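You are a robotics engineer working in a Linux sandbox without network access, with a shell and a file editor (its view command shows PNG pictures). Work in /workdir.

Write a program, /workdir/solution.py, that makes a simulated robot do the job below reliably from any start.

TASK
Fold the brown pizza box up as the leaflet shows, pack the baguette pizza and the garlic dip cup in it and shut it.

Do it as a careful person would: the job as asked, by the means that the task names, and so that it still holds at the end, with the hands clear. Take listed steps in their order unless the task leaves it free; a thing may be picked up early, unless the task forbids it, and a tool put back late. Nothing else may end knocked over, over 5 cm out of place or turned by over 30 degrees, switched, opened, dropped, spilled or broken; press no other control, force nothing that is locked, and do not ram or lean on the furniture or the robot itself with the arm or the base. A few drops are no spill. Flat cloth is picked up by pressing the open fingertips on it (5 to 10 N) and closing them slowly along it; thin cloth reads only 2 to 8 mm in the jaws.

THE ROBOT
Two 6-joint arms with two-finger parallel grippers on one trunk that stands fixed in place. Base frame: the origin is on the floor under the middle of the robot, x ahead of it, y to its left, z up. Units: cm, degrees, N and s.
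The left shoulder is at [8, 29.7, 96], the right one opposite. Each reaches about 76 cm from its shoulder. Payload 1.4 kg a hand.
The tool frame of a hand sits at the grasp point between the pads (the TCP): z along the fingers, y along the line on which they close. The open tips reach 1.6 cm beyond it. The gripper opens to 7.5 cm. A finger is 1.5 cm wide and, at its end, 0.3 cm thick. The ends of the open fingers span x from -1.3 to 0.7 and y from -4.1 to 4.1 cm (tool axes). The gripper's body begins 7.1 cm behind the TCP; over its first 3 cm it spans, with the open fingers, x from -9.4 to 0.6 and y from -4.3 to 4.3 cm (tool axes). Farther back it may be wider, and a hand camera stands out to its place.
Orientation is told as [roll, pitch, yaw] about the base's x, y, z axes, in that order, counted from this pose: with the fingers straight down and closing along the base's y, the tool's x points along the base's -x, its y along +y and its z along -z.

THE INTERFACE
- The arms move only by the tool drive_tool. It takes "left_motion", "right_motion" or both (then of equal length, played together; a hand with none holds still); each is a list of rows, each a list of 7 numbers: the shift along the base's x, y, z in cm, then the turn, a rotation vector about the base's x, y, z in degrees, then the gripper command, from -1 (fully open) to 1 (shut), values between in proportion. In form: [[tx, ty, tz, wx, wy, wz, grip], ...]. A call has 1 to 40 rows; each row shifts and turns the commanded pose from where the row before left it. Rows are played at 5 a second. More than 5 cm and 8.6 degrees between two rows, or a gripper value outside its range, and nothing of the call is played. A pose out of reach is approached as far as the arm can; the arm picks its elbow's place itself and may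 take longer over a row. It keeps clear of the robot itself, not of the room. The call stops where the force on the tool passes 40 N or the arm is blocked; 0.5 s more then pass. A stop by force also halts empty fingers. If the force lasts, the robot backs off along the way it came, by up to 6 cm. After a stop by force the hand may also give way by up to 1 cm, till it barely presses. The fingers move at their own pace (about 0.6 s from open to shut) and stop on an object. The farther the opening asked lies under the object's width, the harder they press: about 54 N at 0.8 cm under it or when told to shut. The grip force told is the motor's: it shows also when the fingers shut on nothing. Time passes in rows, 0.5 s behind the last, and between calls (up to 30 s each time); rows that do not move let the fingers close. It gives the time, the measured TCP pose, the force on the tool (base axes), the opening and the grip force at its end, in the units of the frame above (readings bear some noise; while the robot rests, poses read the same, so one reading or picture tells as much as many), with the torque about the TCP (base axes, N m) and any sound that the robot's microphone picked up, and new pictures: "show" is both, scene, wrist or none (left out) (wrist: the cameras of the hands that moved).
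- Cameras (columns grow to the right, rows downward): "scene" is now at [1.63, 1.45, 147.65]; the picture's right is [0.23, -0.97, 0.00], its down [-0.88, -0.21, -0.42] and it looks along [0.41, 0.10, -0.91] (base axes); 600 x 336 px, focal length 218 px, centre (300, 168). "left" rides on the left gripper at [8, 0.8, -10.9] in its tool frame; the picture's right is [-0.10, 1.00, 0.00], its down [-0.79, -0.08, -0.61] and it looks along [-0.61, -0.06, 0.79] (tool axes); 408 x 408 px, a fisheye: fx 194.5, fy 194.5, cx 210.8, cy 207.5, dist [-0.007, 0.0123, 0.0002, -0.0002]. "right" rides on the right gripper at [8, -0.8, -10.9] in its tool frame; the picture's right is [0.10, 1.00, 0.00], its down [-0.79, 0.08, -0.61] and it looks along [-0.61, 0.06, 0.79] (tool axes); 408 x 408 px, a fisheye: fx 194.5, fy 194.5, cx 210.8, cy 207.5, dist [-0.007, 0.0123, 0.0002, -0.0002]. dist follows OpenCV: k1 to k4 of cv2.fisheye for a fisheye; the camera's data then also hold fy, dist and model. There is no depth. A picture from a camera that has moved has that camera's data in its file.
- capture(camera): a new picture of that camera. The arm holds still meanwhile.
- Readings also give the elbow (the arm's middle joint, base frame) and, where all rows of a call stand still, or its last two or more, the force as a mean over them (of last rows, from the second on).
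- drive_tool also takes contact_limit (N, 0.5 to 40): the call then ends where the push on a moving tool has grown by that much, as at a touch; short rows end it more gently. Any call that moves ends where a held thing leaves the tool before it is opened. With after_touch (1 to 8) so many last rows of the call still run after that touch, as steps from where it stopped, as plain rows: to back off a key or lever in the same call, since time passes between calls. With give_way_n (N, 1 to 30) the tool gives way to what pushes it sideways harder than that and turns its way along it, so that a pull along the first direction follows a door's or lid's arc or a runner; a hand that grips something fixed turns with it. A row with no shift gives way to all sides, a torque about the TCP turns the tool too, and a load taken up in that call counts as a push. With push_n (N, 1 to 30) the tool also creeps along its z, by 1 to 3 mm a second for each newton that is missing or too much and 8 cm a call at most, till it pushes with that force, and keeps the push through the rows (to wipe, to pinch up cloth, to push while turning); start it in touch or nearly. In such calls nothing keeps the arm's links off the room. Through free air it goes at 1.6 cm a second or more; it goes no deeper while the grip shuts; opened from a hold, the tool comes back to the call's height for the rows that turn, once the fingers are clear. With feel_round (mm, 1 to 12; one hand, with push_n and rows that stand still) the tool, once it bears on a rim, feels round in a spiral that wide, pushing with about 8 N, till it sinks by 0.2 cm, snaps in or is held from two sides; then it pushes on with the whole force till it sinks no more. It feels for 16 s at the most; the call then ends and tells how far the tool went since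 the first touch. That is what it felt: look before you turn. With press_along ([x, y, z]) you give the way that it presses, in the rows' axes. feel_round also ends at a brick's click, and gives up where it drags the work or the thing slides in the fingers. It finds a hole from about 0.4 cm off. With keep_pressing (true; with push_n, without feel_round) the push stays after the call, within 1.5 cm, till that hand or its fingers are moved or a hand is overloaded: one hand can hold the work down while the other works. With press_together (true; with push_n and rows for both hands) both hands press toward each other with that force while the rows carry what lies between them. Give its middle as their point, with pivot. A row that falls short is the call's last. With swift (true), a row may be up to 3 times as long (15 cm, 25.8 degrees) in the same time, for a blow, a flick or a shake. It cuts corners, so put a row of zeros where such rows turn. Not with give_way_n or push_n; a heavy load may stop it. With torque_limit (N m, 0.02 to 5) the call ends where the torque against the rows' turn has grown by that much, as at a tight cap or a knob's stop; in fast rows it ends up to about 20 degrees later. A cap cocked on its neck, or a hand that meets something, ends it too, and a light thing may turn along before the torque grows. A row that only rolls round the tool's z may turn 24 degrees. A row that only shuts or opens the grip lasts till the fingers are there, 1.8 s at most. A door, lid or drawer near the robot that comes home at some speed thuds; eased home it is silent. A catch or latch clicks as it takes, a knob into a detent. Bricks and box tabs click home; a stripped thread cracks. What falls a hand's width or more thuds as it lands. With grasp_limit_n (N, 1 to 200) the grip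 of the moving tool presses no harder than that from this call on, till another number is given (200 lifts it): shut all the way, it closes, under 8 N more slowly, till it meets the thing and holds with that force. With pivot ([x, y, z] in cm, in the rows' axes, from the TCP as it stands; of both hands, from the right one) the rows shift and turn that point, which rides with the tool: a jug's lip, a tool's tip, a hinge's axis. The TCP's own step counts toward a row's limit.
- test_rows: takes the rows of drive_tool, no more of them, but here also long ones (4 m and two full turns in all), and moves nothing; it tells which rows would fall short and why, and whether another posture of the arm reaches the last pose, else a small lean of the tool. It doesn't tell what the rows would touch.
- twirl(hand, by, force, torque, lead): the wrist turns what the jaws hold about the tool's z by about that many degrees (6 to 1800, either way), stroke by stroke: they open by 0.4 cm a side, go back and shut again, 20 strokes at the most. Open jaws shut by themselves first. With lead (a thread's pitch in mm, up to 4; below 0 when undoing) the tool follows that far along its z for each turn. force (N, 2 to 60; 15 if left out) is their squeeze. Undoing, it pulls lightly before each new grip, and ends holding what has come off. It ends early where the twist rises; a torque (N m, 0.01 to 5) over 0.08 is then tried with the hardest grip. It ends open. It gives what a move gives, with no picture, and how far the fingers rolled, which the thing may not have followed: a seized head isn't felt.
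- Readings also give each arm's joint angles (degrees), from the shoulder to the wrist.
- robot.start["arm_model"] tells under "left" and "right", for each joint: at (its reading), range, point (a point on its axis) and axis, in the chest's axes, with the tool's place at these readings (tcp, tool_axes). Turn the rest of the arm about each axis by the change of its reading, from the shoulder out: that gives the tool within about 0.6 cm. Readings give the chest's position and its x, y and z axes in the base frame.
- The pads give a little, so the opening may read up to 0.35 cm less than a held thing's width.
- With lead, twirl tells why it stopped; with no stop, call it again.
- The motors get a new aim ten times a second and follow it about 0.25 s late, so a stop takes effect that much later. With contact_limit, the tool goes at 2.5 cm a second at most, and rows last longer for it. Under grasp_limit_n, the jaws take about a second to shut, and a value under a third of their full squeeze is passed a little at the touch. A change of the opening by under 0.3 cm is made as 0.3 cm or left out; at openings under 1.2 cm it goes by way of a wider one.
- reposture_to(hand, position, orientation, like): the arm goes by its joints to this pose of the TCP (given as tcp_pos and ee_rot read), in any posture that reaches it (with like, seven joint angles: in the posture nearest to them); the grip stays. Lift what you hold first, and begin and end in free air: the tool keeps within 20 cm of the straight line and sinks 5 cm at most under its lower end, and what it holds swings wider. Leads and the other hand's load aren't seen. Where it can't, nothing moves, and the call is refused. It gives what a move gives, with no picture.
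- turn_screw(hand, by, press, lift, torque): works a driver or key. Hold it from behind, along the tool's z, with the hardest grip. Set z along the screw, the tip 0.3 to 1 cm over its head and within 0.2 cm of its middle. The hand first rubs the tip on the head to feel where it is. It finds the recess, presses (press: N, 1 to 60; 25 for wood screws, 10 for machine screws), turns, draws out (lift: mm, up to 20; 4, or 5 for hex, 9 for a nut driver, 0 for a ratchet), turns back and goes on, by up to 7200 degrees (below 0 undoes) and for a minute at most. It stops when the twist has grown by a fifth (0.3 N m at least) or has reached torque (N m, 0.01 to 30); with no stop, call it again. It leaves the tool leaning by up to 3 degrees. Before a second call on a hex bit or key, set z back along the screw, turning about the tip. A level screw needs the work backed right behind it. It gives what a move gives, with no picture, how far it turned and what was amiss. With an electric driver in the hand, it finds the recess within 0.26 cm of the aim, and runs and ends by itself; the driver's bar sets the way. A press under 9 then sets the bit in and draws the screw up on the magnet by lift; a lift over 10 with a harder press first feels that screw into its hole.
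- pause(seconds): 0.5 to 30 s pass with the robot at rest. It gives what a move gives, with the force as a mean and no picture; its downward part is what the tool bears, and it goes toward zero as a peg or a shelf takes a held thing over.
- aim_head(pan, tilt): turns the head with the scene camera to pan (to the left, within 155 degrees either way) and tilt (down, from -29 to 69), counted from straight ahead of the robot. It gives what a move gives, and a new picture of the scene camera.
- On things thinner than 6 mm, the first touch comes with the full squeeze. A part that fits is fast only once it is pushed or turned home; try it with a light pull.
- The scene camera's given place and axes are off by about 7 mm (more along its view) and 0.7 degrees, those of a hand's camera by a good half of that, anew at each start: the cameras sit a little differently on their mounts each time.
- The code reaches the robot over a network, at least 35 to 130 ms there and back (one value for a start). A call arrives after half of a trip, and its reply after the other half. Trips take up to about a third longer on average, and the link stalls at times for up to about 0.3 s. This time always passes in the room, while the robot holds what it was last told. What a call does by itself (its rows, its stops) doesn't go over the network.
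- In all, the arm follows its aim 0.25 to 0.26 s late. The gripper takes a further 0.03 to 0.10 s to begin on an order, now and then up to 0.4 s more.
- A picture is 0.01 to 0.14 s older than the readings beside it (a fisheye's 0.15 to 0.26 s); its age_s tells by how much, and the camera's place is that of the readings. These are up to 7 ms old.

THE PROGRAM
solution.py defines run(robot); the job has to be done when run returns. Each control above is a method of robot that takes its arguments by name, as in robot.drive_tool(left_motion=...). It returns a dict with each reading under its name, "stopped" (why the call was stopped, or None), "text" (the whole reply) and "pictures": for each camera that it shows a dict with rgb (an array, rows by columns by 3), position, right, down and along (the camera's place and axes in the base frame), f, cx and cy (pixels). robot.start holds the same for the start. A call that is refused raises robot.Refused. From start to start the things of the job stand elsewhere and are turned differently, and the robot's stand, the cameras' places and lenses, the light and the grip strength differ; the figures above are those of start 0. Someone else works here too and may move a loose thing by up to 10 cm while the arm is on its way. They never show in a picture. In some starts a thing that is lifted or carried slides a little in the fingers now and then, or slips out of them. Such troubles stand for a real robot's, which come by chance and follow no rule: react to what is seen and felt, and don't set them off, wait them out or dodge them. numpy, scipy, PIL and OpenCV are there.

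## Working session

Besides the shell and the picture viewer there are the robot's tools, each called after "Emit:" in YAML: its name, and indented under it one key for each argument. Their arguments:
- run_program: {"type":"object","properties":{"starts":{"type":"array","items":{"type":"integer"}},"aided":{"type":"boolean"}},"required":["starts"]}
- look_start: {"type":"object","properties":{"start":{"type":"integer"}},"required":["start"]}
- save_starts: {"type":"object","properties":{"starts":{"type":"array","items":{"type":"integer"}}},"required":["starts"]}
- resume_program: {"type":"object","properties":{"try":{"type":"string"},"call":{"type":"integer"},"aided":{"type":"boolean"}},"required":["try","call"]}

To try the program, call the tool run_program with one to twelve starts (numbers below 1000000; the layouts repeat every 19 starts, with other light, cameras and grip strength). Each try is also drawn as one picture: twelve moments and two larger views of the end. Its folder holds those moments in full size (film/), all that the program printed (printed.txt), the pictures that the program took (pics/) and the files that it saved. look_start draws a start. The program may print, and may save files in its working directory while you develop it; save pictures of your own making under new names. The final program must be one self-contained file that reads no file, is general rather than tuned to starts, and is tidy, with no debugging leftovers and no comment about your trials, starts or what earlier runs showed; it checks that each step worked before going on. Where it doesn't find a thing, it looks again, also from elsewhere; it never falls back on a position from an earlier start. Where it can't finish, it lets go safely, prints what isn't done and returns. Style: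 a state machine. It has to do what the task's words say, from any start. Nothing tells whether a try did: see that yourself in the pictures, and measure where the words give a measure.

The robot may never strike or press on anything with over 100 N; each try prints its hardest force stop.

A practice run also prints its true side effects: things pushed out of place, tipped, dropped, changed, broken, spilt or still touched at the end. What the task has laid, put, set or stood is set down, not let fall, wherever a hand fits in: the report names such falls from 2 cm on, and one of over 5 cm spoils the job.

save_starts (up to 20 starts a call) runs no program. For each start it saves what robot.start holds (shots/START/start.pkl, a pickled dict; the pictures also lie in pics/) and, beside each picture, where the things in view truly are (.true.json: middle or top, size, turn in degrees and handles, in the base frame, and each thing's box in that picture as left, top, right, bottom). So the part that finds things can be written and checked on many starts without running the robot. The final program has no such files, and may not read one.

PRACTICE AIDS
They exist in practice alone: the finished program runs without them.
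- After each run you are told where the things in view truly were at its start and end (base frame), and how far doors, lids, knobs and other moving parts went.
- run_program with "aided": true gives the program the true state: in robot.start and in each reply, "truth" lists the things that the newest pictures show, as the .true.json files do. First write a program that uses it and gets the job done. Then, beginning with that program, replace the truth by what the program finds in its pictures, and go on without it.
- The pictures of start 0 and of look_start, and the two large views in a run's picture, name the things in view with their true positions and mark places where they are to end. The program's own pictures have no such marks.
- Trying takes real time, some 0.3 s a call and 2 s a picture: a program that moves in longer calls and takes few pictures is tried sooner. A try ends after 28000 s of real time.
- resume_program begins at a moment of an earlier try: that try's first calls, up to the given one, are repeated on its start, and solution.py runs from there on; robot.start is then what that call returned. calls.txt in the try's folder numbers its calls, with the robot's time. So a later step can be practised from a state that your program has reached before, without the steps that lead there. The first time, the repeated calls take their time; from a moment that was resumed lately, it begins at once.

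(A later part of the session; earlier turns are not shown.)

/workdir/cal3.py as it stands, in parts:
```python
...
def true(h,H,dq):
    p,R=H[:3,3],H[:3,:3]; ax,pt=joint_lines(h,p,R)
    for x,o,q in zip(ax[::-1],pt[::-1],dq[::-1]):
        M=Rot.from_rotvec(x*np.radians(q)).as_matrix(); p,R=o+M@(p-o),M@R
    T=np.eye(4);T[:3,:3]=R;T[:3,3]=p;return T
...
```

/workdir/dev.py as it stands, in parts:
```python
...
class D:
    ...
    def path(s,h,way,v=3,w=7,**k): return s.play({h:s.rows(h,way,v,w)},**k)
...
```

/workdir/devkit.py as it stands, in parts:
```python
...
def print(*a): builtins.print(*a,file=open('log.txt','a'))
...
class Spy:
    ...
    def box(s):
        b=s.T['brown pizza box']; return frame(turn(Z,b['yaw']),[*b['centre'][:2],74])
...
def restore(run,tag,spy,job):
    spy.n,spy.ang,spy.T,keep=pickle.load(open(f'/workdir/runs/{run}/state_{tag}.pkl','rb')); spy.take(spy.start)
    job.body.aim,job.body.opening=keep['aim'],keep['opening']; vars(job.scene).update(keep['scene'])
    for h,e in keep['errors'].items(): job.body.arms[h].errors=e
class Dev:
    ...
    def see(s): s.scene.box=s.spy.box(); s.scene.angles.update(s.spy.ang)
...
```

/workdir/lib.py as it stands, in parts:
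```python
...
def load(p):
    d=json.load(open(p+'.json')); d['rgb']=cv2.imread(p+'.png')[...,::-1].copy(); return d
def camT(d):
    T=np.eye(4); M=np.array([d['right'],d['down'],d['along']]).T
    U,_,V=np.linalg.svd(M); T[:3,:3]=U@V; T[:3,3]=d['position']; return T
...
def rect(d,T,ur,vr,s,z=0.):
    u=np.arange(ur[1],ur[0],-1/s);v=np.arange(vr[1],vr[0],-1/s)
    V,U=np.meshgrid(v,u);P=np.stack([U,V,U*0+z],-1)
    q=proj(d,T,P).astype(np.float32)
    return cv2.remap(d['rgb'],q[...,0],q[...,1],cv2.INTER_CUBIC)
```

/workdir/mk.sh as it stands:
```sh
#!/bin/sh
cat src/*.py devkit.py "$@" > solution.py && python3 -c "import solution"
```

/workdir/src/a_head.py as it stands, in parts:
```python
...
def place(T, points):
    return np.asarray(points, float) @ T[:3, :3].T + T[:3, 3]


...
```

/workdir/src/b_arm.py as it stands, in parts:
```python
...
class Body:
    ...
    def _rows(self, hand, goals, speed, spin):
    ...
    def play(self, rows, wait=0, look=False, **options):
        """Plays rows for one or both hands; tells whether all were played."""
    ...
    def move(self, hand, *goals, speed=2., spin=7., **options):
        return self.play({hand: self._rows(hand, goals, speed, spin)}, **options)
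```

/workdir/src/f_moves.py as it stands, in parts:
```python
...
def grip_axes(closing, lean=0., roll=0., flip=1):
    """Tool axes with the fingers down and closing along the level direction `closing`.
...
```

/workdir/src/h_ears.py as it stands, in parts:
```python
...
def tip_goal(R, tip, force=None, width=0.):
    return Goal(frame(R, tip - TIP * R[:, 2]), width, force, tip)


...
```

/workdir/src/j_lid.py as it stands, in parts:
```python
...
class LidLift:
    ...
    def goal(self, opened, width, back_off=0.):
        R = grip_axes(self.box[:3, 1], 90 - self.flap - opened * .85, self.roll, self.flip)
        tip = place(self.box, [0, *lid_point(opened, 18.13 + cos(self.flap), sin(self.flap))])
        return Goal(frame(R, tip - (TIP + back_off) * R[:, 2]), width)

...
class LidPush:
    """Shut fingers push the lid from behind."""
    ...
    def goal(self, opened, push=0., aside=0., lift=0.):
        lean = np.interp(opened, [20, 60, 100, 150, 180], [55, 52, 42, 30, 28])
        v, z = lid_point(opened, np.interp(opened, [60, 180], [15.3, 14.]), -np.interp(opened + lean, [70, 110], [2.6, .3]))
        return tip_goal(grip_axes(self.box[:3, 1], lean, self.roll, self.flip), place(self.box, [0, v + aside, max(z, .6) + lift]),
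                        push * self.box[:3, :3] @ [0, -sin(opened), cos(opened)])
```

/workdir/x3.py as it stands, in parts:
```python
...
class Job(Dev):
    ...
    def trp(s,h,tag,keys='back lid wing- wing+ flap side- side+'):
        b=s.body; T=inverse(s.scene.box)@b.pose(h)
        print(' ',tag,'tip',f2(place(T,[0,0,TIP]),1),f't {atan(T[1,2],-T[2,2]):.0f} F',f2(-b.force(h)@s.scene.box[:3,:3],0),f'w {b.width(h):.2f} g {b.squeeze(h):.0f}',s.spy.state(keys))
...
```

```bash
cd /workdir; cat cal4.py; echo ------; cat vis_dev.py; echo -----; cat lib.py; ls runs | tail -30; ls runs/050*/
```

```text
import glob
exec(''.join(open(f).read() for f in sorted(glob.glob('src/*.py'))+['devkit.py']))
res=pickle.load(open('cal.pkl','rb')); out={}
for key,L in res.items():
    h=key[1]; L=[l for l in L if np.linalg.norm(l['T'][:3,3]-l['C'][:3,3])<3 and l['n']>100]; A=Arm(h)
    def f(x):
        r=[]
        for l in L:
            Hm=l['T']@inverse(inverse(l['H'])@l['C']@nudge(x[13:19]))
            r+=[*(step_between(A.true_pose(l['H'],0,x),Hm)/[.1,.1,.1,.3,.3,.3])]
        return np.r_[r,(x-A.USUAL)/A.SPREAD]
    s=least_squares(f,A.USUAL); print(key,f2(s.fun[:6*len(L)].reshape(-1,6).std(0)),'|',f2(s.x,1)); out[key]=s.x; A.errors=s.x
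    H=L[0]['H']; print(f2(step_between(H,links_of(h,joints_of(h,H)[0]).tool)),'|',f2(step_between(H,links_of(h,A.command(A.true_pose(H))[0]).tool)))
pickle.dump(out,open('errors.pkl','wb'))
------
from scipy.optimize import least_squares
from scipy.ndimage import map_coordinates
def camT(d):
    T=np.eye(4); M=np.array([d['right'],d['down'],d['along']]).T
    U,_,V=np.linalg.svd(M); T[:3,:3]=U@V; T[:3,3]=d['position']; return T
def proj(d,T,P):
    Q=(np.asarray(P,float)-T[:3,3])@T[:3,:3]
    if 'dist' in d:
        r=np.hypot(Q[...,0],Q[...,1])+1e-9; th=np.arctan2(r,Q[...,2]); k=d['dist']; t2=th*th
        s=th*(1+t2*(k[0]+t2*(k[1]+t2*(k[2]+t2*k[3]))))/r
    else: s=1/np.maximum(Q[...,2],1e-3)
    return np.stack([d['cx']+d['f']*Q[...,0]*s,d['cy']+d.get('fy',d['f'])*Q[...,1]*s],-1)
def pose(x,y,z,yaw):
    T=np.eye(4);T[:3,:3]=Rot.from_euler('z',yaw,degrees=True).as_matrix();T[:3,3]=x,y,z;return T
def samples():
    P=[];N=[]
    polys=[np.array(p[3],np.float32) for p in PANELS.values()]
    for poly in polys:
        for a,b in zip(poly,np.roll(poly,-1,0)):
            L=np.linalg.norm(b-a)
            if L<1: continue
            t=(b-a)/L;n=np.array([t[1],-t[0]])
            for s in np.arange(.4,L-.3,.5):
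                q=a+t*s
                if all(cv2.pointPolygonTest(o,tuple(map(float,q+n*k)),False)<0 for o in polys for k in(.1,.5,.9)): P.append([*q,.3]);N.append([*n,0])
    return np.array(P),np.array(N)
SP,SN=samples()
def warm(d):
    f=cv2.GaussianBlur(d['rgb'].astype(np.float32),(0,0),.6)+6
    return np.log(f[...,0]/f[...,2]),f.mean(-1)
def moved(T,x):
    M=np.eye(4);M[:3,:3]=Rot.from_rotvec(x[:3]).as_matrix();M[:3,3]=x[3:];return T@M
def fitflat(d,T,reach=(12,8,5,3,3)):
    c,l=warm(d); white=np.percentile(l,80)
    for rr in reach:
        P=SP.copy(); facing=((T[:3,3]-P)*SN).sum(1)>0; P[facing,2]=.15
        q=proj(d,T,P); tq=proj(d,T,P+.1*np.cross([0,0,1],SN))-q; n=np.c_[tq[:,1],-tq[:,0]]; n/=np.linalg.norm(n,axis=1)[:,None]
        n*=np.sign(((proj(d,T,P+.1*SN)-q)*n).sum(1))[:,None]
        s=np.arange(-rr-3,rr+3.01,.25); X=q[:,None]+n[:,None]*s[:,None]
        C=map_coordinates(c,[X[...,1],X[...,0]],order=1,cval=np.nan);L=map_coordinates(l,[X[...,1],X[...,0]],order=1,cval=0)
        g=(C[:,8:-16]-C[:,16:-8])+.5*(C[:,:-24]-C[:,24:]); g[~np.isfinite(g)]=0
        g[(L[:,:-24]<.4*white)|(L[:,24:]<.4*white)]=0
        k=g.argmax(1); gm=g.max(1); w=np.clip(g-.7*gm[:,None],0,None)*(abs(np.arange(g.shape[1])-k[:,None])<8); off=(w*s[12:-12]).sum(1)/(w.sum(1)+1e-9)
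        ok=(gm>.3)&(k>0)&(k<g.shape[1]-1)
        tgt=q+n*off[:,None]
        r=least_squares(lambda x:((proj(d,moved(T,x),P[ok])-tgt[ok])*n[ok]).sum(1),np.zeros(6),loss='cauchy',f_scale=rr/5,x_scale=[.01]*3+[.3]*3)
        T=moved(T,r.x)
    return T,ok.sum(),np.median(abs(r.fun))
def diff(T0,T):
    return np.round(T[:3,3]-T0[:3,3],2),np.round(Rot.from_matrix(T[:3,:3]@T0[:3,:3].T).as_rotvec(degrees=True),1)

def handT(r,h):
    H=np.eye(4);H[:3,:3]=rpy2R(r[h+'_ee_rot']);H[:3,3]=r[h+'_tcp_pos'];return H
def locate(d,h):
    pic=d.r['pictures'][h]; b=d.T['brown pizza box']; Bw=pose(*b['centre'][:2],74,b['yaw'])
    T0=np.linalg.inv(Bw)@camT(pic); T,n,e=fitflat(pic,T0,(20,14,8,5,3,3)); print('fit',n,round(e,2),*diff(T0,T))
    Bh=camT(pic)@np.linalg.inv(T)
    return (lambda u,v,z: (Bh@[u,v,z,1])[:3]),Bh[:3,:3]
-----
import numpy as np, cv2, time, json, pickle
from scipy.spatial.transform import Rotation as Rot
R0=np.diag([-1.,1,-1])
def rpy2R(r): return Rot.from_euler('xyz',r,degrees=True).as_matrix()@R0
def R2rpy(R): return Rot.from_matrix(R@R0.T).as_euler('xyz',degrees=True)
def load(p):
    d=json.load(open(p+'.json')); d['rgb']=cv2.imread(p+'.png')[...,::-1].copy(); return d
def camT(d):
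    T=np.eye(4); M=np.array([d['right'],d['down'],d['along']]).T
    U,_,V=np.linalg.svd(M); T[:3,:3]=U@V; T[:3,3]=d['position']; return T
def proj(d,T,P):
    Q=(np.asarray(P,float)-T[:3,3])@T[:3,:3]
    if 'dist' in d:
        r=np.hypot(Q[...,0],Q[...,1])+1e-9; th=np.arctan2(r,Q[...,2]); k=d['dist']; t2=th*th
        s=th*(1+t2*(k[0]+t2*(k[1]+t2*(k[2]+t2*k[3]))))/r
    else: s=1/np.maximum(Q[...,2],1e-3)
    return np.stack([d['cx']+d['f']*Q[...,0]*s,d['cy']+d.get('fy',d['f'])*Q[...,1]*s],-1)
def pose(x,y,z,yaw):
    T=np.eye(4);T[:3,:3]=Rot.from_euler('z',yaw,degrees=True).as_matrix();T[:3,3]=x,y,z;return T
def rect(d,T,ur,vr,s,z=0.):
    u=np.arange(ur[1],ur[0],-1/s);v=np.arange(vr[1],vr[0],-1/s)
    V,U=np.meshgrid(v,u);P=np.stack([U,V,U*0+z],-1)
    q=proj(d,T,P).astype(np.float32)
    return cv2.remap(d['rgb'],q[...,0],q[...,1],cv2.INTER_CUBIC)
023_start9
024_start9
025_start14
025_start9
026_start9
027_start9
028_start9
029_start9
030_start9
031_start9
032_start9
033_start14
033_start9
034_start14
035_start14
036_start14
037_start14
038_start14
039_start14
040_start14
041_start14
042_start14
043_start14
044_start14
045_start14
046_start14
047_start14
048_start14
049_start14
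050_start14
calls.txt
film
film.png
log.txt
pics
printed.txt
solution.py
state_j.pkl
```

```bash
cd /workdir; cat runs/050_start14/log.txt; cat runs/050_start14/printed.txt | head -30; tail -12 runs/050_start14/calls.txt | cut -c1-200; python3 - <<'E'
import json
d=json.load(open('shots/14/pics/000_scene.true.json')) if __import__('os').path.exists('shots/14/pics/000_scene.true.json') else None
print(json.dumps(d)[:3500])
E
ls shots/14 shots/14/pics
```

```text
  hold tip 0.7 -9.0 5.0 F -0 1 -13 w 0.00 g 0 #280 side-=90 bear-=90 back=33 fear-=90 wing-=85 inner=85 front=89 top=94 side+=90 bear+=85 wing+=84 fear+=90 flap=88
  behind tip -0.3 31.7 9.3 t -54 F 0 0 -0 w 0.00 g 42 #281 back=33 lid=1 wing-=85 wing+=84 flap=88 side-=90 side+=90
  push 128 tip -0.5 0.9 15.9 t -35 F 0 -1 -1 w 0.00 g 42 #282 back=91 lid=38 wing-=85 wing+=84 flap=88 side-=90 side+=90
  push 148 tip -0.5 -2.3 12.2 t -31 F 1 -1 -0 w 0.00 g 42 #283 back=91 lid=57 wing-=87 wing+=87 flap=88 side-=90 side+=90
  push 158 tip -0.4 -3.4 10.0 t -30 F -0 -1 -1 w 0.00 g 42 #284 back=91 lid=67 wing-=87 wing+=87 flap=88 side-=90 side+=90
  aside tip 0.6 -12.0 6.3 t 55 F 1 -1 -0 w 0.00 g 0 #285 back=91 lid=67 wing-=87 wing+=87 flap=88 side-=90 side+=90
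SAVED j at call 285
-15 1 [[-0.9998476951553912, -0.010010289090037119, -0.014296174410863146], [-0.017452406437266057, 0.5734890778810365, 0.8190272834649945], [-6.636222920742294e-19, 0.8191520442881726, -0.5735764363510462]]
  rests tip -0.7 -3.2 7.3 t -27 F 2 -2 -4 w 0.00 g 43 #286 back=91 lid=78 wing-=87 wing+=87 flap=88 side-=90 side+=90
  tuck tip 0.6 -9.8 6.3 t 55 F 1 0 0 w 0.00 g 0 #287 back=91 lid=78 wing-=87 wing+=87 flap=88 side-=90 side+=90
        tip -0.6 -3.3 7.2 t -27 F 0 -1 -6 w 0.00 g 43 #287 
  tuck tip 0.3 -8.9 6.3 t 56 F 0 1 -1 w 0.00 g 0 #288 back=91 lid=78 wing-=87 wing+=87 flap=88 side-=90 side+=90
        tip -0.6 -3.4 7.3 t -27 F 1 -2 -5 w 0.00 g 42 #288 
  tuck tip 0.5 -8.7 6.4 t 56 F 1 4 -2 w 0.00 g 0 #289 back=91 lid=78 wing-=87 wing+=87 flap=88 side-=90 side+=90
        tip -0.7 -3.4 7.2 t -27 F 1 -4 -6 w 0.00 g 42 #289 
  tuck tip 0.5 -8.6 6.4 t 56 F 1 6 -1 w 0.00 g 0 #290 back=91 lid=78 wing-=87 wing+=87 flap=89 side-=90 side+=90
        tip -0.7 -3.4 7.3 t -28 F 2 -4 -6 w 0.00 g 42 #290 
  tuck tip 0.5 -8.5 6.4 t 55 F 1 7 -1 w 0.00 g 0 #291 back=91 lid=78 wing-=87 wing+=87 flap=91 side-=90 side+=90
        tip -0.7 -3.4 7.2 t -27 F 0 -5 -5 w 0.00 g 42 #291 
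  alone tip -0.4 -3.6 7.2 t -28 F 2 -4 -10 w 0.00 g 43 #292 back=91 lid=78 wing-=87 wing+=87 flap=91 side-=90 side+=90
  #293 box moved 1.0 -1.3 0.0
  shut tip 0.5 -4.9 7.2 t -31 F 3 -4 -12 w 0.00 g 41 #293 back=91 lid=78 wing-=87 wing+=87 flap=91 side-=90 side+=90
  press tip 0.8 -5.2 7.4 t -32 F 2 -4 -21 w 0.00 g 42 #295 back=91 lid=78 wing-=87 wing+=87 flap=90 side-=90 side+=90
  left tip 0.4 -4.9 7.2 t -31 F 2 -3 -7 w 0.00 g 43 #296 back=91 lid=78 wing-=87 wing+=87 flap=90 side-=90 side+=90
  left tip 0.4 -4.8 7.2 t -31 F 2 -2 -4 w 0.00 g 42 #297 back=91 lid=78 wing-=87 wing+=87 flap=90 side-=90 side+=90
  left tip 0.4 -4.7 7.3 t -30 F 0 1 -1 w 0.00 g 42 #298 back=90 lid=78 wing-=87 wing+=87 flap=90 side-=90 side+=90
  left tip -0.5 -4.1 8.2 t -28 F 0 -1 0 w 0.00 g 42 #299 back=89 lid=75 wing-=87 wing+=87 flap=89 side-=90 side+=90
  #300 box moved 0.0 -0.8 0.0
  left tip -0.6 -4.0 12.0 t -28 F 0 1 1 w 0.00 g 43 #300 back=82 lid=66 wing-=87 wing+=87 flap=89 side-=90 side+=90
289 835.2 s drive_tool
290 836.4 s drive_tool
291 837.5 s drive_tool
292 840.1 s drive_tool
293 841.7 s drive_tool
294 850.3 s drive_tool
295 851.4 s drive_tool
296 853.6 s drive_tool
297 855.1 s drive_tool
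298 856.7 s drive_tool
299 858.5 s drive_tool
300 860.5 s drive_tool
{"time_s": 0.0, "things": [{"name": "brown pizza box", "centre": [42.3, 7.5, 74.1], "size": [18.1, 19.1, 0.3], "yaw": 5.0, "tilt": 0, "foot_top_z": [74.0, 74.3], "box": [270, 113, 324, 158]}, {"name": "baguette pizza", "centre": [42.9, -18.7, 75.3], "size": [15.0, 5.2, 2.6], "yaw": 151.0, "tilt": 0, "foot_top_z": [74.0, 76.6], "box": [355, 124, 382, 157]}, {"name": "brown pizza box inside", "top": [42.3, 7.6, 74.3], "size": [15.4, 15.4], "yaw": 5.0}, {"name": "garlic dip cup", "centre": [59.8, -13.9, 75.4], "size": [5.4, 5.4, 2.9], "yaw": -13.0, "tilt": 0, "foot_top_z": [74.0, 76.9], "box": [352, 93, 366, 108]}, {"name": "brown pizza box left side", "centre": [31.2, 6.5, 74.1], "moves": "turns", "axis": [-0.09, 1.0, 0.0], "pivot": [33.3, 6.7, 74.1], "now": 0.0, "shut_open": [90.0, 0.0], "box": [270, 155, 322, 169]}, {"name": "brown pizza box left back ear", "centre": [30.2, 18.1, 74.1], "handles": [[30.9, 20.0, 74.1]], "moves": "turns", "axis": [1.0, 0.09, 0.0], "pivot": [30.3, 15.7, 74.1], "now": 0.0, "shut_open": [90.0, 0.0], "box": [256, 155, 271, 166]}, {"name": "brown pizza box back wall", "centre": [41.3, 19.2, 74.1], "moves": "turns", "axis": [1.0, 0.09, 0.0], "pivot": [41.5, 17.0, 74.1], "now": -0.0, "shut_open": [90.0, 0.0], "box": [258, 113, 275, 155]}, {"name": "brown pizza box left front ear", "centre": [32.2, -5.4, 74.1], "handles": [[33.3, -7.4, 74.1]], "moves": "turns", "axis": [-1.0, -0.09, 0.0], "pivot": [31.9, -2.7, 74.1], "now": -0.0, "shut_open": [90.0, 0.0], "box": [322, 159, 337, 169]}, {"name": "brown pizza box left lid wing", "centre": [30.1, 29.7, 74.1], "handles": [[29.0, 30.6, 74.1]], "moves": "turns", "axis": [-0.09, 1.0, 0.0], "pivot": [31.8, 29.6, 74.1], "now": 0.0, "shut_open":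 [90.0, 0.0], "box": [211, 151, 257, 162]}, {"name": "brown pizza box inner wall", "centre": [43.8, -9.1, 74.1], "handles": [[43.9, -10.4, 74.1]], "moves": "turns", "axis": [-1.0, -0.09, 0.0], "pivot": [43.6, -7.0, 74.1], "now": 0.0, "shut_open": [90.0, 0.0], "box": [336, 117, 348, 158]}, {"name": "brown pizza box front wall", "centre": [43.4, -4.2, 74.1], "moves": "turns", "axis": [-1.0, -0.09, 0.0], "pivot": [43.2, -2.0, 74.1], "now": -0.0, "shut_open": [90.0, 0.0], "box": [323, 115, 335, 159]}, {"name": "brown pizza box lid", "centre": [40.4, 30.3, 74.1], "moves": "turns", "axis": [1.0, 0.09, 0.0], "pivot": [41.2, 21.3, 74.1], "now": 0.0, "shut_open": [90.0, 0.0], "box": [209, 111, 261, 154]}, {"name": "brown pizza box wall top", "centre": [43.6, -6.7, 74.1], "moves": "turns", "axis": [-1.0, -0.09, 0.0], "pivot": [43.5, -6.3, 74.1], "now": 0.0, "shut_open": [90.0, 0.0], "box": [335, 117, 336, 158]}, {"name": "brown pizza box right side", "centre": [53.5, 8.4, 74.1], "moves": "turns", "axis": [0.09, -1.0, 0.0], "pivot": [51.4, 8.3, 74.1], "now": 0.0, "shut_open": [90.0, 0.0], "box": [289, 105, 323, 115]}, {"name": "brown pizza box right back ear", "centre": [52.5, 20.1, 74.1], "handles": [[51.9, 21.8, 74.1]], "moves": "turns", "axis": [1.0, 0.09, 0.0], "pivot": [52.8, 17.6, 74.1], "now": 0.0, "shut_open": [90.0, 0.0]}, {"name": "brown pizza box right lid wing", "centre": [50.6, 31.5, 74.1], "handles": [[51.5, 32.5, 74.1]], "moves": "turns", "axis": [0.09, -1.0, 0.0], "pivot": [48.9, 31.1, 74.1], "now": 0.0, "shut_open": [90.0, 0.0], "box": [220, 104, 249, 113]}]}
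shots/14:
pics
start.pkl

shots/14/pics:
000_left.json
000_left.png
000_left.true.json
000_right.json
000_right.png
000_right.true.json
000_scene.json
000_scene.png
000_scene.true.json
```

View /workdir/runs/050_start14/film.png

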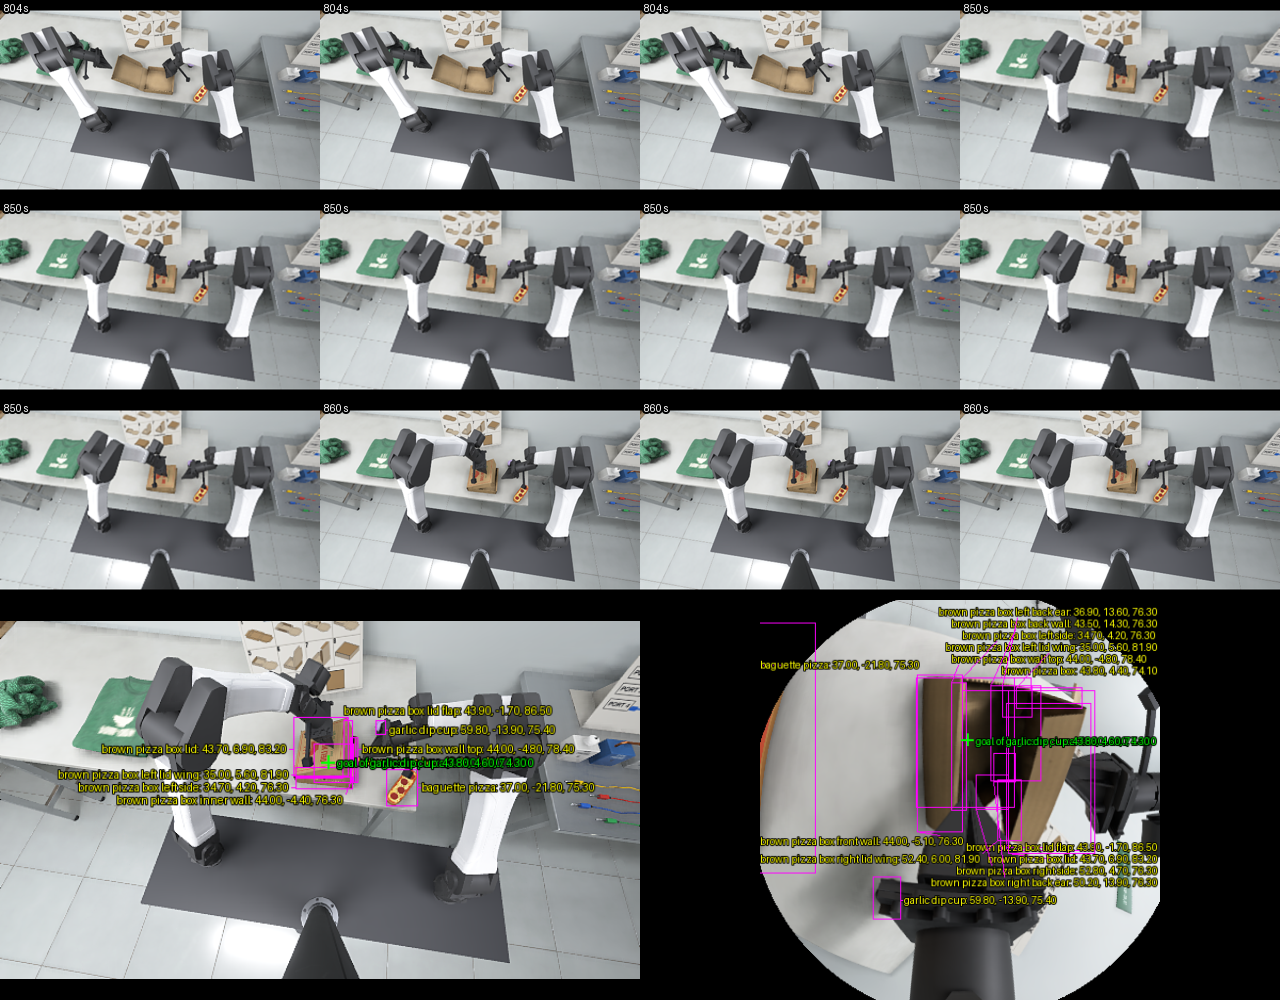

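```bash
cd /workdir; cat > r.py <<'E'
def run(robot):
    j=Job(robot); restore('050_start14','j',j.spy,j); j.see(); s=j; b=j.body; sc=s.scene
    p=LidPush(sc,-15,1); R2=grip_axes(sc.box[:3,1],-55,0,1)
    h='left'; V=sc.box[:3,1]; at=lambda v,z: place(sc.box,[0,v,z])
    def lg(t,down,fw):
        g=p.goal(t); return g._replace(force=-down*Z-fw*V)
    b.move(h,lg(168,3,0),speed=1,wait=2); s.trp(h,'rests')
    b.move('right',tip_goal(R2,at(-10.8,4.8)),speed=.7,wait=2); s.trp('right','ready')
    for v,f in ((-9.6,0),(-9.2,1.5),(-8.8,3),(-8.5,4),(-8.3,5),(-8.2,6)):
        b.play({'right':b._rows('right',[tip_goal(R2,at(v,4.8),f*V)],.7,7),'left':b._rows('left',[lg(168,4,f*.7)],.7,7)},wait=2); s.trp('right','tuck'); s.trp(h,'     ','')
        if s.spy.ang['lid']>80.5: break
    b.play({'right':b._rows('right',[tip_goal(R2,at(-9.5,5.5)),tip_goal(R2,at(-14,8))],1,7),'left':b._rows('left',[lg(173,4,0)],.7,7)},wait=2); s.trp(h,'alone')
    b.move(h,p.goal(180,push=3),wait=2,speed=.5); s.trp(h,'shut')
    b.move(h,p.goal(180,push=12),wait=40); s.trp(h,'press')
    for l in (.5,1,2,4,8): b.move(h,p.goal(180,lift=l),wait=4,look=l==8); s.trp(h,'left')
    s.spy.pause(seconds=20); s.trp(h,'later')
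E
./mk.sh x3.py r.py
```

```text
(no output)
```

Emit:
resume_program:
  try: "050_start14"
  call: 285
  aided: true

```text
start 14: the program ran to its end; ended at 881 s after 16 calls; force stops 0; side effects: none; picture: runs/051_start14/film.png
truly, at the start (base frame, cm): brown pizza box middle [42.3, 7.5, 74.1], turned 5.0 degrees; baguette pizza middle [42.9, -18.7, 75.3], turned 151.0 degrees; brown pizza box inside top [42.3, 7.6, 74.3], turned 5.0 degrees; garlic dip cup middle [59.8, -13.9, 75.4], turned -13.0 degrees; brown pizza box left side middle [31.2, 6.5, 74.1], turned to 0.0 degrees (shut 90.0, open 0.0); brown pizza box left back ear middle [30.2, 18.1, 74.1], turned to 0.0 degrees (shut 90.0, open 0.0); brown pizza box back wall middle [41.3, 19.2, 74.1], turned to -0.0 degrees (shut 90.0, open 0.0); brown pizza box left front ear middle [32.2, -5.4, 74.1], turned to -0.0 degrees (shut 90.0, open 0.0); brown pizza box left lid wing middle [30.1, 29.7, 74.1], turned to 0.0 degrees (shut 90.0, open 0.0); brown pizza box inner wall middle [43.8, -9.1, 74.1], turned to 0.0 degrees (shut 90.0, open 0.0); brown pizza box front wall middle [43.4, -4.2, 74.1], turned to -0.0 degrees (shut 90.0, open 0.0); brown pizza box lid middle [40.4, 30.3, 74.1], turned to 0.0 degrees (shut 90.0, open 0.0); brown pizza box wall top middle [43.6, -6.7, 74.1], turned to 0.0 degrees (shut 90.0, open 0.0); brown pizza box right side middle [53.5, 8.4, 74.1], turned to 0.0 degrees (shut 90.0, open 0.0); brown pizza box right back ear middle [52.5, 20.1, 74.1], turned to 0.0 degrees (shut 90.0, open 0.0); brown pizza box right lid wing middle [50.6, 31.5, 74.1], turned to 0.0 degrees (shut 90.0, open 0.0)
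truly, at the end (base frame, cm): baguette pizza middle [37.0, -21.8, 75.3], turned 149.0 degrees; brown pizza box inside top [42.6, 7.5, 74.3], turned 2.0 degrees; garlic dip cup middle [59.8, -13.9, 75.4], turned -13.0 degrees; brown pizza box wall top middle [43.0, -1.9, 78.4], turned to 93.7 degrees (shut 90.0, open 0.0); brown pizza box front wall middle [43.0, -2.2, 76.3], turned to 89.3 degrees (shut 90.0, open 0.0); brown pizza box inner wall middle [42.9, -1.5, 76.3], turned to 85.3 degrees (shut 90.0, open 0.0); brown pizza box lid flap middle [42.9, -1.2, 76.1], turned to 89.0 degrees (shut 90.0, open 0.0); brown pizza box lid middle [42.6, 7.8, 78.1], turned to 91.6 degrees (shut 90.0, open 0.0); brown pizza box left front ear middle [36.6, -2.1, 76.3], turned to 89.5 degrees (shut 90.0, open 0.0); brown pizza box left lid wing middle [33.9, 7.2, 76.5], turned to 87.5 degrees (shut 90.0, open 0.0); brown pizza box left side middle [33.6, 7.0, 76.3], turned to 89.6 degrees (shut 90.0, open 0.0); brown pizza box right side middle [51.7, 7.7, 76.3], turned to 89.6 degrees (shut 90.0, open 0.0); brown pizza box back wall middle [42.3, 16.9, 76.3], turned to 90.5 degrees (shut 90.0, open 0.0); brown pizza box left back ear middle [35.7, 16.3, 76.3], turned to 90.5 degrees (shut 90.0, open 0.0); leaflet middle [81.3, 17.7, 87.3], turned -70.0 degrees
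truly, parts that move: brown pizza box left side turns from 90 (shut) to 0 (open) degrees: 0 at the start, 0 to 89.6 on the way, 89.6 at the end; brown pizza box left back ear turns from 90 (shut) to 0 (open) degrees: 0 at the start, 0 to 90.5 on the way, 90.5 at the end; brown pizza box back wall turns from 90 (shut) to 0 (open) degrees: -0 at the start, -0 to 90.6 on the way, 90.5 at the end; brown pizza box left front ear turns from 90 (shut) to 0 (open) degrees: -0 at the start, -0 to 89.5 on the way, 89.5 at the end; brown pizza box left lid wing turns from 90 (shut) to 0 (open) degrees: 0 at the start, 0 to 87.5 on the way, 87.5 at the end; brown pizza box inner wall turns from 90 (shut) to 0 (open) degrees: 0 at the start, 0 to 85.3 on the way, 85.3 at the end; brown pizza box front wall turns from 90 (shut) to 0 (open) degrees: -0 at the start, -0 to 89.4 on the way, 89.3 at the end; brown pizza box lid turns from 90 (shut) to 0 (open) degrees: 0 at the start, 0 to 91.6 on the way, 91.6 at the end
```

```bash
cd /workdir; ./L
```

```text
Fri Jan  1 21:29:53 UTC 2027
== runs/051_start14
  rests tip -0.6 -3.4 7.3 t -28 F 0 -2 -3 w 0.00 g 42 #286 back=91 lid=78 wing-=87 wing+=87 flap=88 side-=90 side+=90
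  ready tip 0.5 -10.8 5.3 t 55 F -0 1 -0 w 0.00 g 0 #287 back=91 lid=78 wing-=87 wing+=87 flap=88 side-=90 side+=90
  tuck tip 0.5 -9.6 5.4 t 55 F -2 0 0 w 0.00 g 0 #288 back=91 lid=78 wing-=87 wing+=87 flap=88 side-=90 side+=90
        tip -0.5 -3.5 7.3 t -28 F 0 -1 -5 w 0.00 g 42 #288 
  tuck tip 0.4 -9.1 5.3 t 56 F -0 2 -0 w 0.00 g 0 #289 back=91 lid=78 wing-=87 wing+=87 flap=88 side-=90 side+=90
        tip -0.5 -3.6 7.3 t -28 F -0 -2 -5 w 0.00 g 43 #289 
  tuck tip 0.6 -8.9 5.4 t 56 F 1 4 -1 w 0.00 g 0 #290 back=91 lid=78 wing-=87 wing+=87 flap=90 side-=90 side+=90
        tip -0.5 -3.6 7.3 t -28 F 1 -3 -5 w 0.00 g 42 #290 
  #291 box moved -0.1 0.6 1.0
  tuck tip 0.2 -7.7 5.5 t 56 F 1 0 -0 w 0.00 g 0 #291 back=90 lid=81 wing-=87 wing+=87 flap=105 side-=90 side+=90
        tip -0.8 -3.9 7.0 t -28 F 0 -0 -1 w 0.00 g 43 #291 
  alone tip -1.0 -3.4 5.3 t -26 F 0 -0 -2 w 0.00 g 42 #292 back=90 lid=87 wing-=87 wing+=87 flap=92 side-=90 side+=90
  shut tip -0.9 -3.6 4.2 t -26 F 0 0 -3 w 0.00 g 42 #293 back=91 lid=92 wing-=88 wing+=88 flap=89 side-=90 side+=90
  press tip -0.5 -3.8 4.4 t -27 F -1 -0 -12 w 0.00 g 42 #295 back=90 lid=92 wing-=88 wing+=88 flap=89 side-=90 side+=90
  left tip -0.4 -4.0 4.8 t -27 F -0 -0 1 w 0.00 g 42 #296 back=90 lid=92 wing-=88 wing+=88 flap=89 side-=90 side+=90
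  left tip -0.3 -4.0 5.1 t -27 F 0 -1 1 w 0.00 g 42 #297 back=90 lid=92 wing-=88 wing+=88 flap=89 side-=90 side+=90
  left tip -0.3 -4.1 6.3 t -28 F -3 2 -0 w 0.00 g 42 #298 back=90 lid=92 wing-=88 wing+=88 flap=89 side-=90 side+=90
  left tip -0.5 -4.0 8.1 t -27 F 0 0 1 w 0.00 g 42 #299 back=90 lid=92 wing-=88 wing+=88 flap=89 side-=90 side+=90
  left tip -0.5 -4.0 12.1 t -27 F -0 -0 1 w 0.00 g 42 #300 back=90 lid=92 wing-=88 wing+=88 flap=89 side-=90 side+=90
  later tip -0.5 -4.0 12.1 t -27 F -0 -0 1 w 0.00 g 42 #301 back=90 lid=92 wing-=88 wing+=88 flap=89 side-=90 side+=90
```

```bash
cd /workdir; cat sheet.py crop.py; for r in 033_start14 033_start9 036_start14 043_start14 046_start14 051_start14; do echo $r; ls runs/$r/pics | tr '\n' ' '; echo; done; cat runs/036_start14/pics/$(ls runs/036_start14/pics | grep json | tail -1)
```

```text
import sys,glob,cv2,numpy as np,os
# sheet.py run cols scale pattern...   (run: number or 'last')
run=sorted(glob.glob('runs/*'))[-1] if sys.argv[1]=='last' else glob.glob(f'runs/{int(sys.argv[1]):03d}_*')[0]
cols=int(sys.argv[2]); s=float(sys.argv[3]); fs=[]
for p in sys.argv[4:]:
    if ':' in p:
        cam,a,b,*st=p.split(':'); g=[f for f in sorted(glob.glob(f'{run}/pics/*{cam}.png')) if int(a)<=int(os.path.basename(f).split('_')[0])<=int(b)]
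        fs+=g[::int(st[0]) if st else 1]
    else: fs+=sorted(glob.glob(f'{run}/{p}'))
ims=[]
for f in fs:
    im=cv2.imread(f)
    if im.shape[:2]==(408,408): im=cv2.rotate(im,cv2.ROTATE_180)[70:]
    g=np.percentile(im,95); im=np.clip(im*(215/max(g,1)),0,255).astype(np.uint8)
    im=cv2.resize(im,None,fx=s,fy=s,interpolation=cv2.INTER_CUBIC); cv2.putText(im,os.path.basename(f)[:-4],(4,16),0,.55,(0,255,255),2); ims.append(im)
H=max(i.shape[0] for i in ims);W=max(i.shape[1] for i in ims)
ims=[np.pad(i,((0,H-i.shape[0]),(0,W-i.shape[1]),(0,0))) for i in ims]
while len(ims)%cols: ims.append(ims[0]*0)
cv2.imwrite('view/a.png',np.vstack([np.hstack(ims[i:i+cols]) for i in range(0,len(ims),cols)])); print(run,len(fs))
import sys,glob,cv2,numpy as np,os
# crop.py cam first last cols scale [x0 y0 x1 y1]  (last run; picture turned 180)
run=sorted(glob.glob('runs/*'))[-1]; cam=sys.argv[1]; a,b,cols=map(int,sys.argv[2:5]); s=float(sys.argv[5]); c=list(map(int,sys.argv[6:10])) or [100,160,310,290]
ims=[]
for f in sorted(glob.glob(f'{run}/pics/*{cam}.png'))[a:b]:
    im=cv2.imread(f)
    if cam!='scene': im=cv2.rotate(im,cv2.ROTATE_180)
    im=im[c[1]:c[3],c[0]:c[2]]; im=np.clip(im*(225/np.percentile(im,98)),0,255).astype(np.uint8)
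    im=cv2.resize(im,None,fx=s,fy=s,interpolation=cv2.INTER_CUBIC); cv2.putText(im,os.path.basename(f)[:3],(4,16),0,.55,(0,255,255),2); ims.append(im)
while len(ims)%cols: ims.append(ims[0]*0)
cv2.imwrite('view/a.png',np.vstack([np.hstack(ims[i:i+cols]) for i in range(0,len(ims),cols)]))
033_start14
000_left.json 000_left.png 000_right.json 000_right.png 000_scene.json 000_scene.png 008_left.json 008_left.png 017_left.json 017_left.png 025_left.json 025_left.png 034_left.json 034_left.png 044_left.json 044_left.png 053_left.json 053_left.png 062_left.json 062_left.png 070_left.json 070_left.png 077_left.json 077_left.png 087_left.json 087_left.png 097_right.json 097_right.png 102_right.json 102_right.png 115_left.json 115_left.png 119_left.json 119_left.png 129_right.json 129_right.png 136_right.json 136_right.png 
033_start9
000_left.json 000_left.png 000_right.json 000_right.png 000_scene.json 000_scene.png 008_left.json 008_left.png 017_left.json 017_left.png 025_left.json 025_left.png 034_left.json 034_left.png 042_left.json 042_left.png 054_right.json 054_right.png 062_right.json 062_right.png 070_right.json 070_right.png 080_left.json 080_left.png 087_left.json 087_left.png 095_left.json 095_left.png 102_left.json 102_left.png 109_left.json 109_left.png 117_left.json 117_left.png 126_left.json 126_left.png 136_right.json 136_right.png 140_right.json 140_right.png 152_left.json 152_left.png 156_left.json 156_left.png 167_left.json 167_left.png 174_left.json 174_left.png 180_left.json 180_left.png 
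036_start14
089_left.json 089_left.png 099_right.json 099_right.png 104_right.json 104_right.png 117_left.json 117_left.png 122_left.json 122_left.png 131_right.json 131_right.png 138_right.json 138_right.png 148_right.json 148_right.png 151_right.json 151_right.png 153_right.json 153_right.png 155_right.json 155_right.png 159_right.json 159_right.png 160_right.json 160_right.png 162_right.json 162_right.png 
043_start14
204_right.json 204_right.png 212_left.json 212_left.png 218_left.json 218_left.png 225_left.json 225_left.png 232_left.json 232_left.png 238_left.json 238_left.png 245_left.json 245_left.png 251_left.json 251_left.png 258_left.json 258_left.png 264_left.json 264_left.png 
046_start14
334_left.json 334_left.png 341_left.json 341_left.png 359_left.json 359_left.png 
051_start14
369_left.json 369_left.png 
{"position": [35.59, -3.77, 94.47], "right": [-0.1493, 0.9885, 0.0245], "down": [0.7867, 0.1037, 0.6085], "along": [0.599, 0.1101, -0.7931], "f": 194.5, "cx": 210.8, "cy": 207.5, "fy": 194.5, "dist": [-0.007, 0.0123, 0.0002, -0.0002], "model": "fisheye", "age_s": 0.243}
```

```bash
cd /workdir; python3 - <<'E'
import cv2,numpy as np,glob
fs=['033_start14/pics/008_left','033_start14/pics/044_left','033_start9/pics/126_left','036_start14/pics/099_right','036_start14/pics/122_left','036_start14/pics/138_right','043_start14/pics/204_right','043_start14/pics/238_left','046_start14/pics/359_left']
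ims=[cv2.resize(cv2.rotate(cv2.imread('runs/'+f+'.png'),cv2.ROTATE_180),None,fx=1.25,fy=1.25,interpolation=cv2.INTER_CUBIC) for f in fs]
cv2.imwrite('view/a.png',np.vstack([np.hstack(ims[i:i+3]) for i in (0,3,6)]))
E
```

```text
(no output)
```

View /workdir/view/a.png

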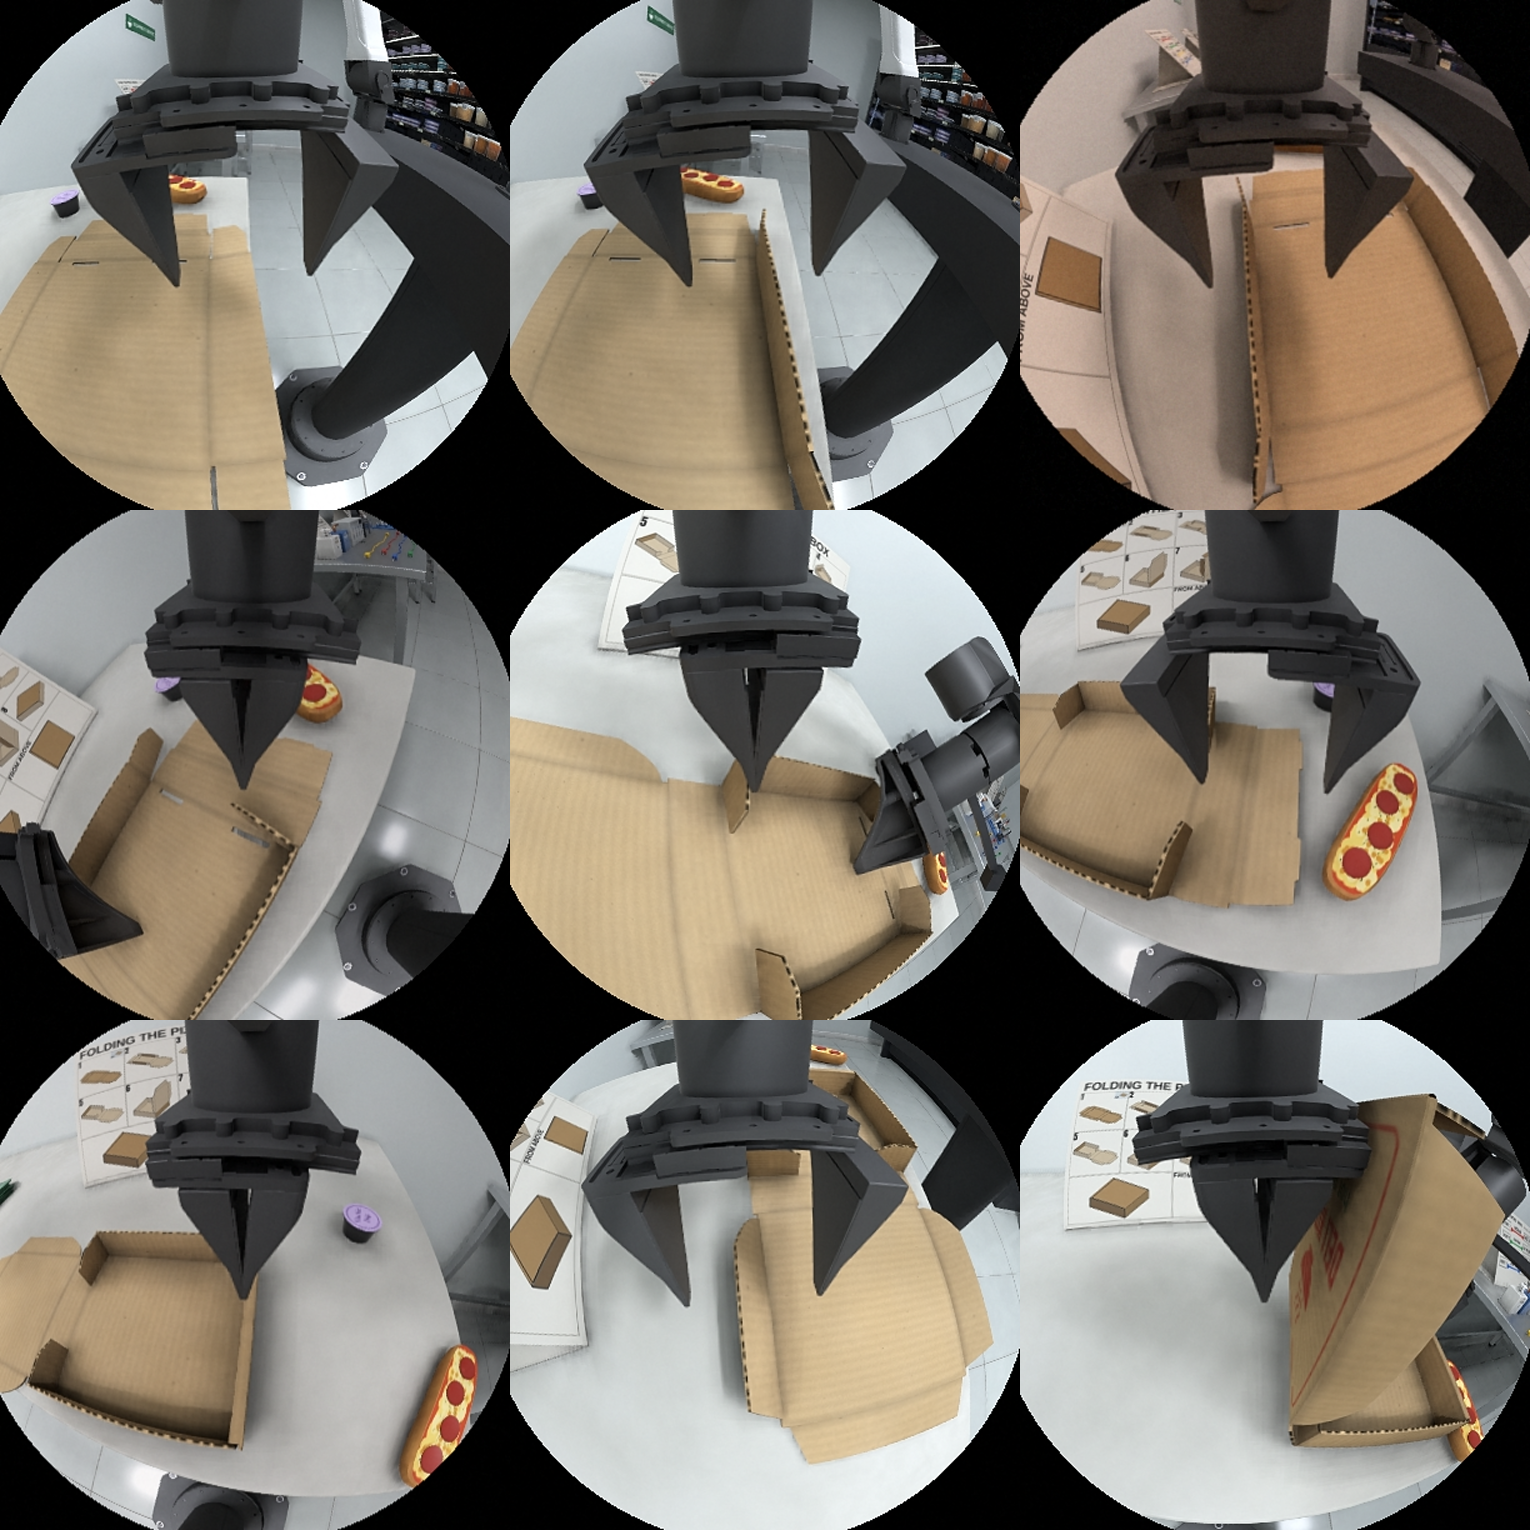

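```bash
cd /workdir; cat > t.py <<'E'
import pickle,json,glob,cv2,numpy as np
from lib import *
ims=[]
for k in range(19):
    S=pickle.load(open(f'shots/{k}/start.pkl','rb')); T={}
    for f in glob.glob(f'shots/{k}/pics/*.true.json'):
        for t in json.load(open(f))['things']: T[t['name']]=t
    g=lambda n:(np.round(T[n]['centre'][:2]).tolist(),T[n].get('yaw')) if n in T else None
    print(k,g('brown pizza box'),g('baguette pizza'),g('garlic dip cup'),g('leaflet'),[n for n in T if 'pizza' not in n and n not in('leaflet','garlic dip cup')],T['leaflet'].get('size') if 'leaflet' in T else '')
    d=S['pictures']['scene']; s=2.6
    im=rect(d,camT(d),(12,92),(-45,75),s,74.)[...,::-1].copy()
    for x in range(20,91,10): cv2.line(im,(0,int((92-x)*s)),(6,int((92-x)*s)),(0,0,255))
    for y in range(-40,71,10): cv2.line(im,(int((75-y)*s),200),(int((75-y)*s),208),(0,0,255),2 if y==0 else 1)
    cv2.rectangle(im,(int((75-43.4)*s),int((92-56.4)*s)),(int((75+10.8)*s),int((92-29.6)*s)),(255,0,0))
    cv2.putText(im,str(k),(8,16),0,.6,(0,255,255),2); ims.append(im)
ims.append(ims[0]*0)
cv2.imwrite('view/a.png',np.vstack([np.hstack(ims[i:i+4]) for i in range(0,20,4)]))
E
python3 t.py
```

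```text
0 ([40.0, 25.0], -15.0) ([43.0, -3.0], -5.0) ([61.0, 14.0], 53.0) None [] 
1 ([48.0, 16.0], -8.0) ([40.0, -15.0], 47.0) ([67.0, -15.0], 3.0) None [] 
2 ([39.0, 22.0], 15.0) ([30.0, -2.0], -38.0) ([57.0, -11.0], -122.0) None [] 
3 ([36.0, 6.0], -15.0) ([29.0, -16.0], -175.0) ([61.0, -15.0], -156.0) None [] 
4 ([43.0, 32.0], 9.0) ([41.0, -1.0], 18.0) ([59.0, -0.0], -167.0) None [] 
5 ([47.0, 13.0], -17.0) ([44.0, -8.0], 144.0) ([64.0, -5.0], 177.0) None [] 
6 ([42.0, 22.0], 25.0) ([37.0, -10.0], 50.0) ([60.0, -10.0], -176.0) None [] 
7 ([41.0, 20.0], 25.0) ([39.0, -3.0], 3.0) ([39.0, -15.0], -1.0) None [] 
8 ([39.0, -6.0], 11.0) ([56.0, -26.0], 13.0) ([61.0, -9.0], 71.0) None [] 
9 ([44.0, 12.0], -3.0) ([38.0, -13.0], -17.0) ([60.0, -11.0], 27.0) None [] 
10 ([34.0, 11.0], -26.0) ([28.0, -18.0], -13.0) ([45.0, -22.0], 39.0) None [] 
11 ([39.0, 12.0], -16.0) ([41.0, -14.0], 107.0) ([65.0, -0.0], -2.0) None [] 
12 ([49.0, 17.0], -16.0) ([47.0, -7.0], -160.0) ([65.0, 2.0], 54.0) None [] 
13 ([44.0, 12.0], 3.0) ([40.0, -16.0], 109.0) ([62.0, -10.0], 32.0) None [] 
14 ([42.0, 8.0], 5.0) ([43.0, -19.0], 151.0) ([60.0, -14.0], -13.0) None [] 
15 ([38.0, 21.0], 2.0) ([29.0, -8.0], -141.0) ([46.0, -5.0], -157.0) None [] 
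16 ([45.0, 22.0], 18.0) ([49.0, -10.0], 20.0) ([52.0, -1.0], 179.0) None [] 
17 ([42.0, 21.0], 12.0) ([34.0, -10.0], 177.0) ([60.0, -11.0], -24.0) None [] 
18 ([52.0, 13.0], 23.0) ([61.0, -16.0], -153.0) ([42.0, -15.0], -89.0) None [] 
```

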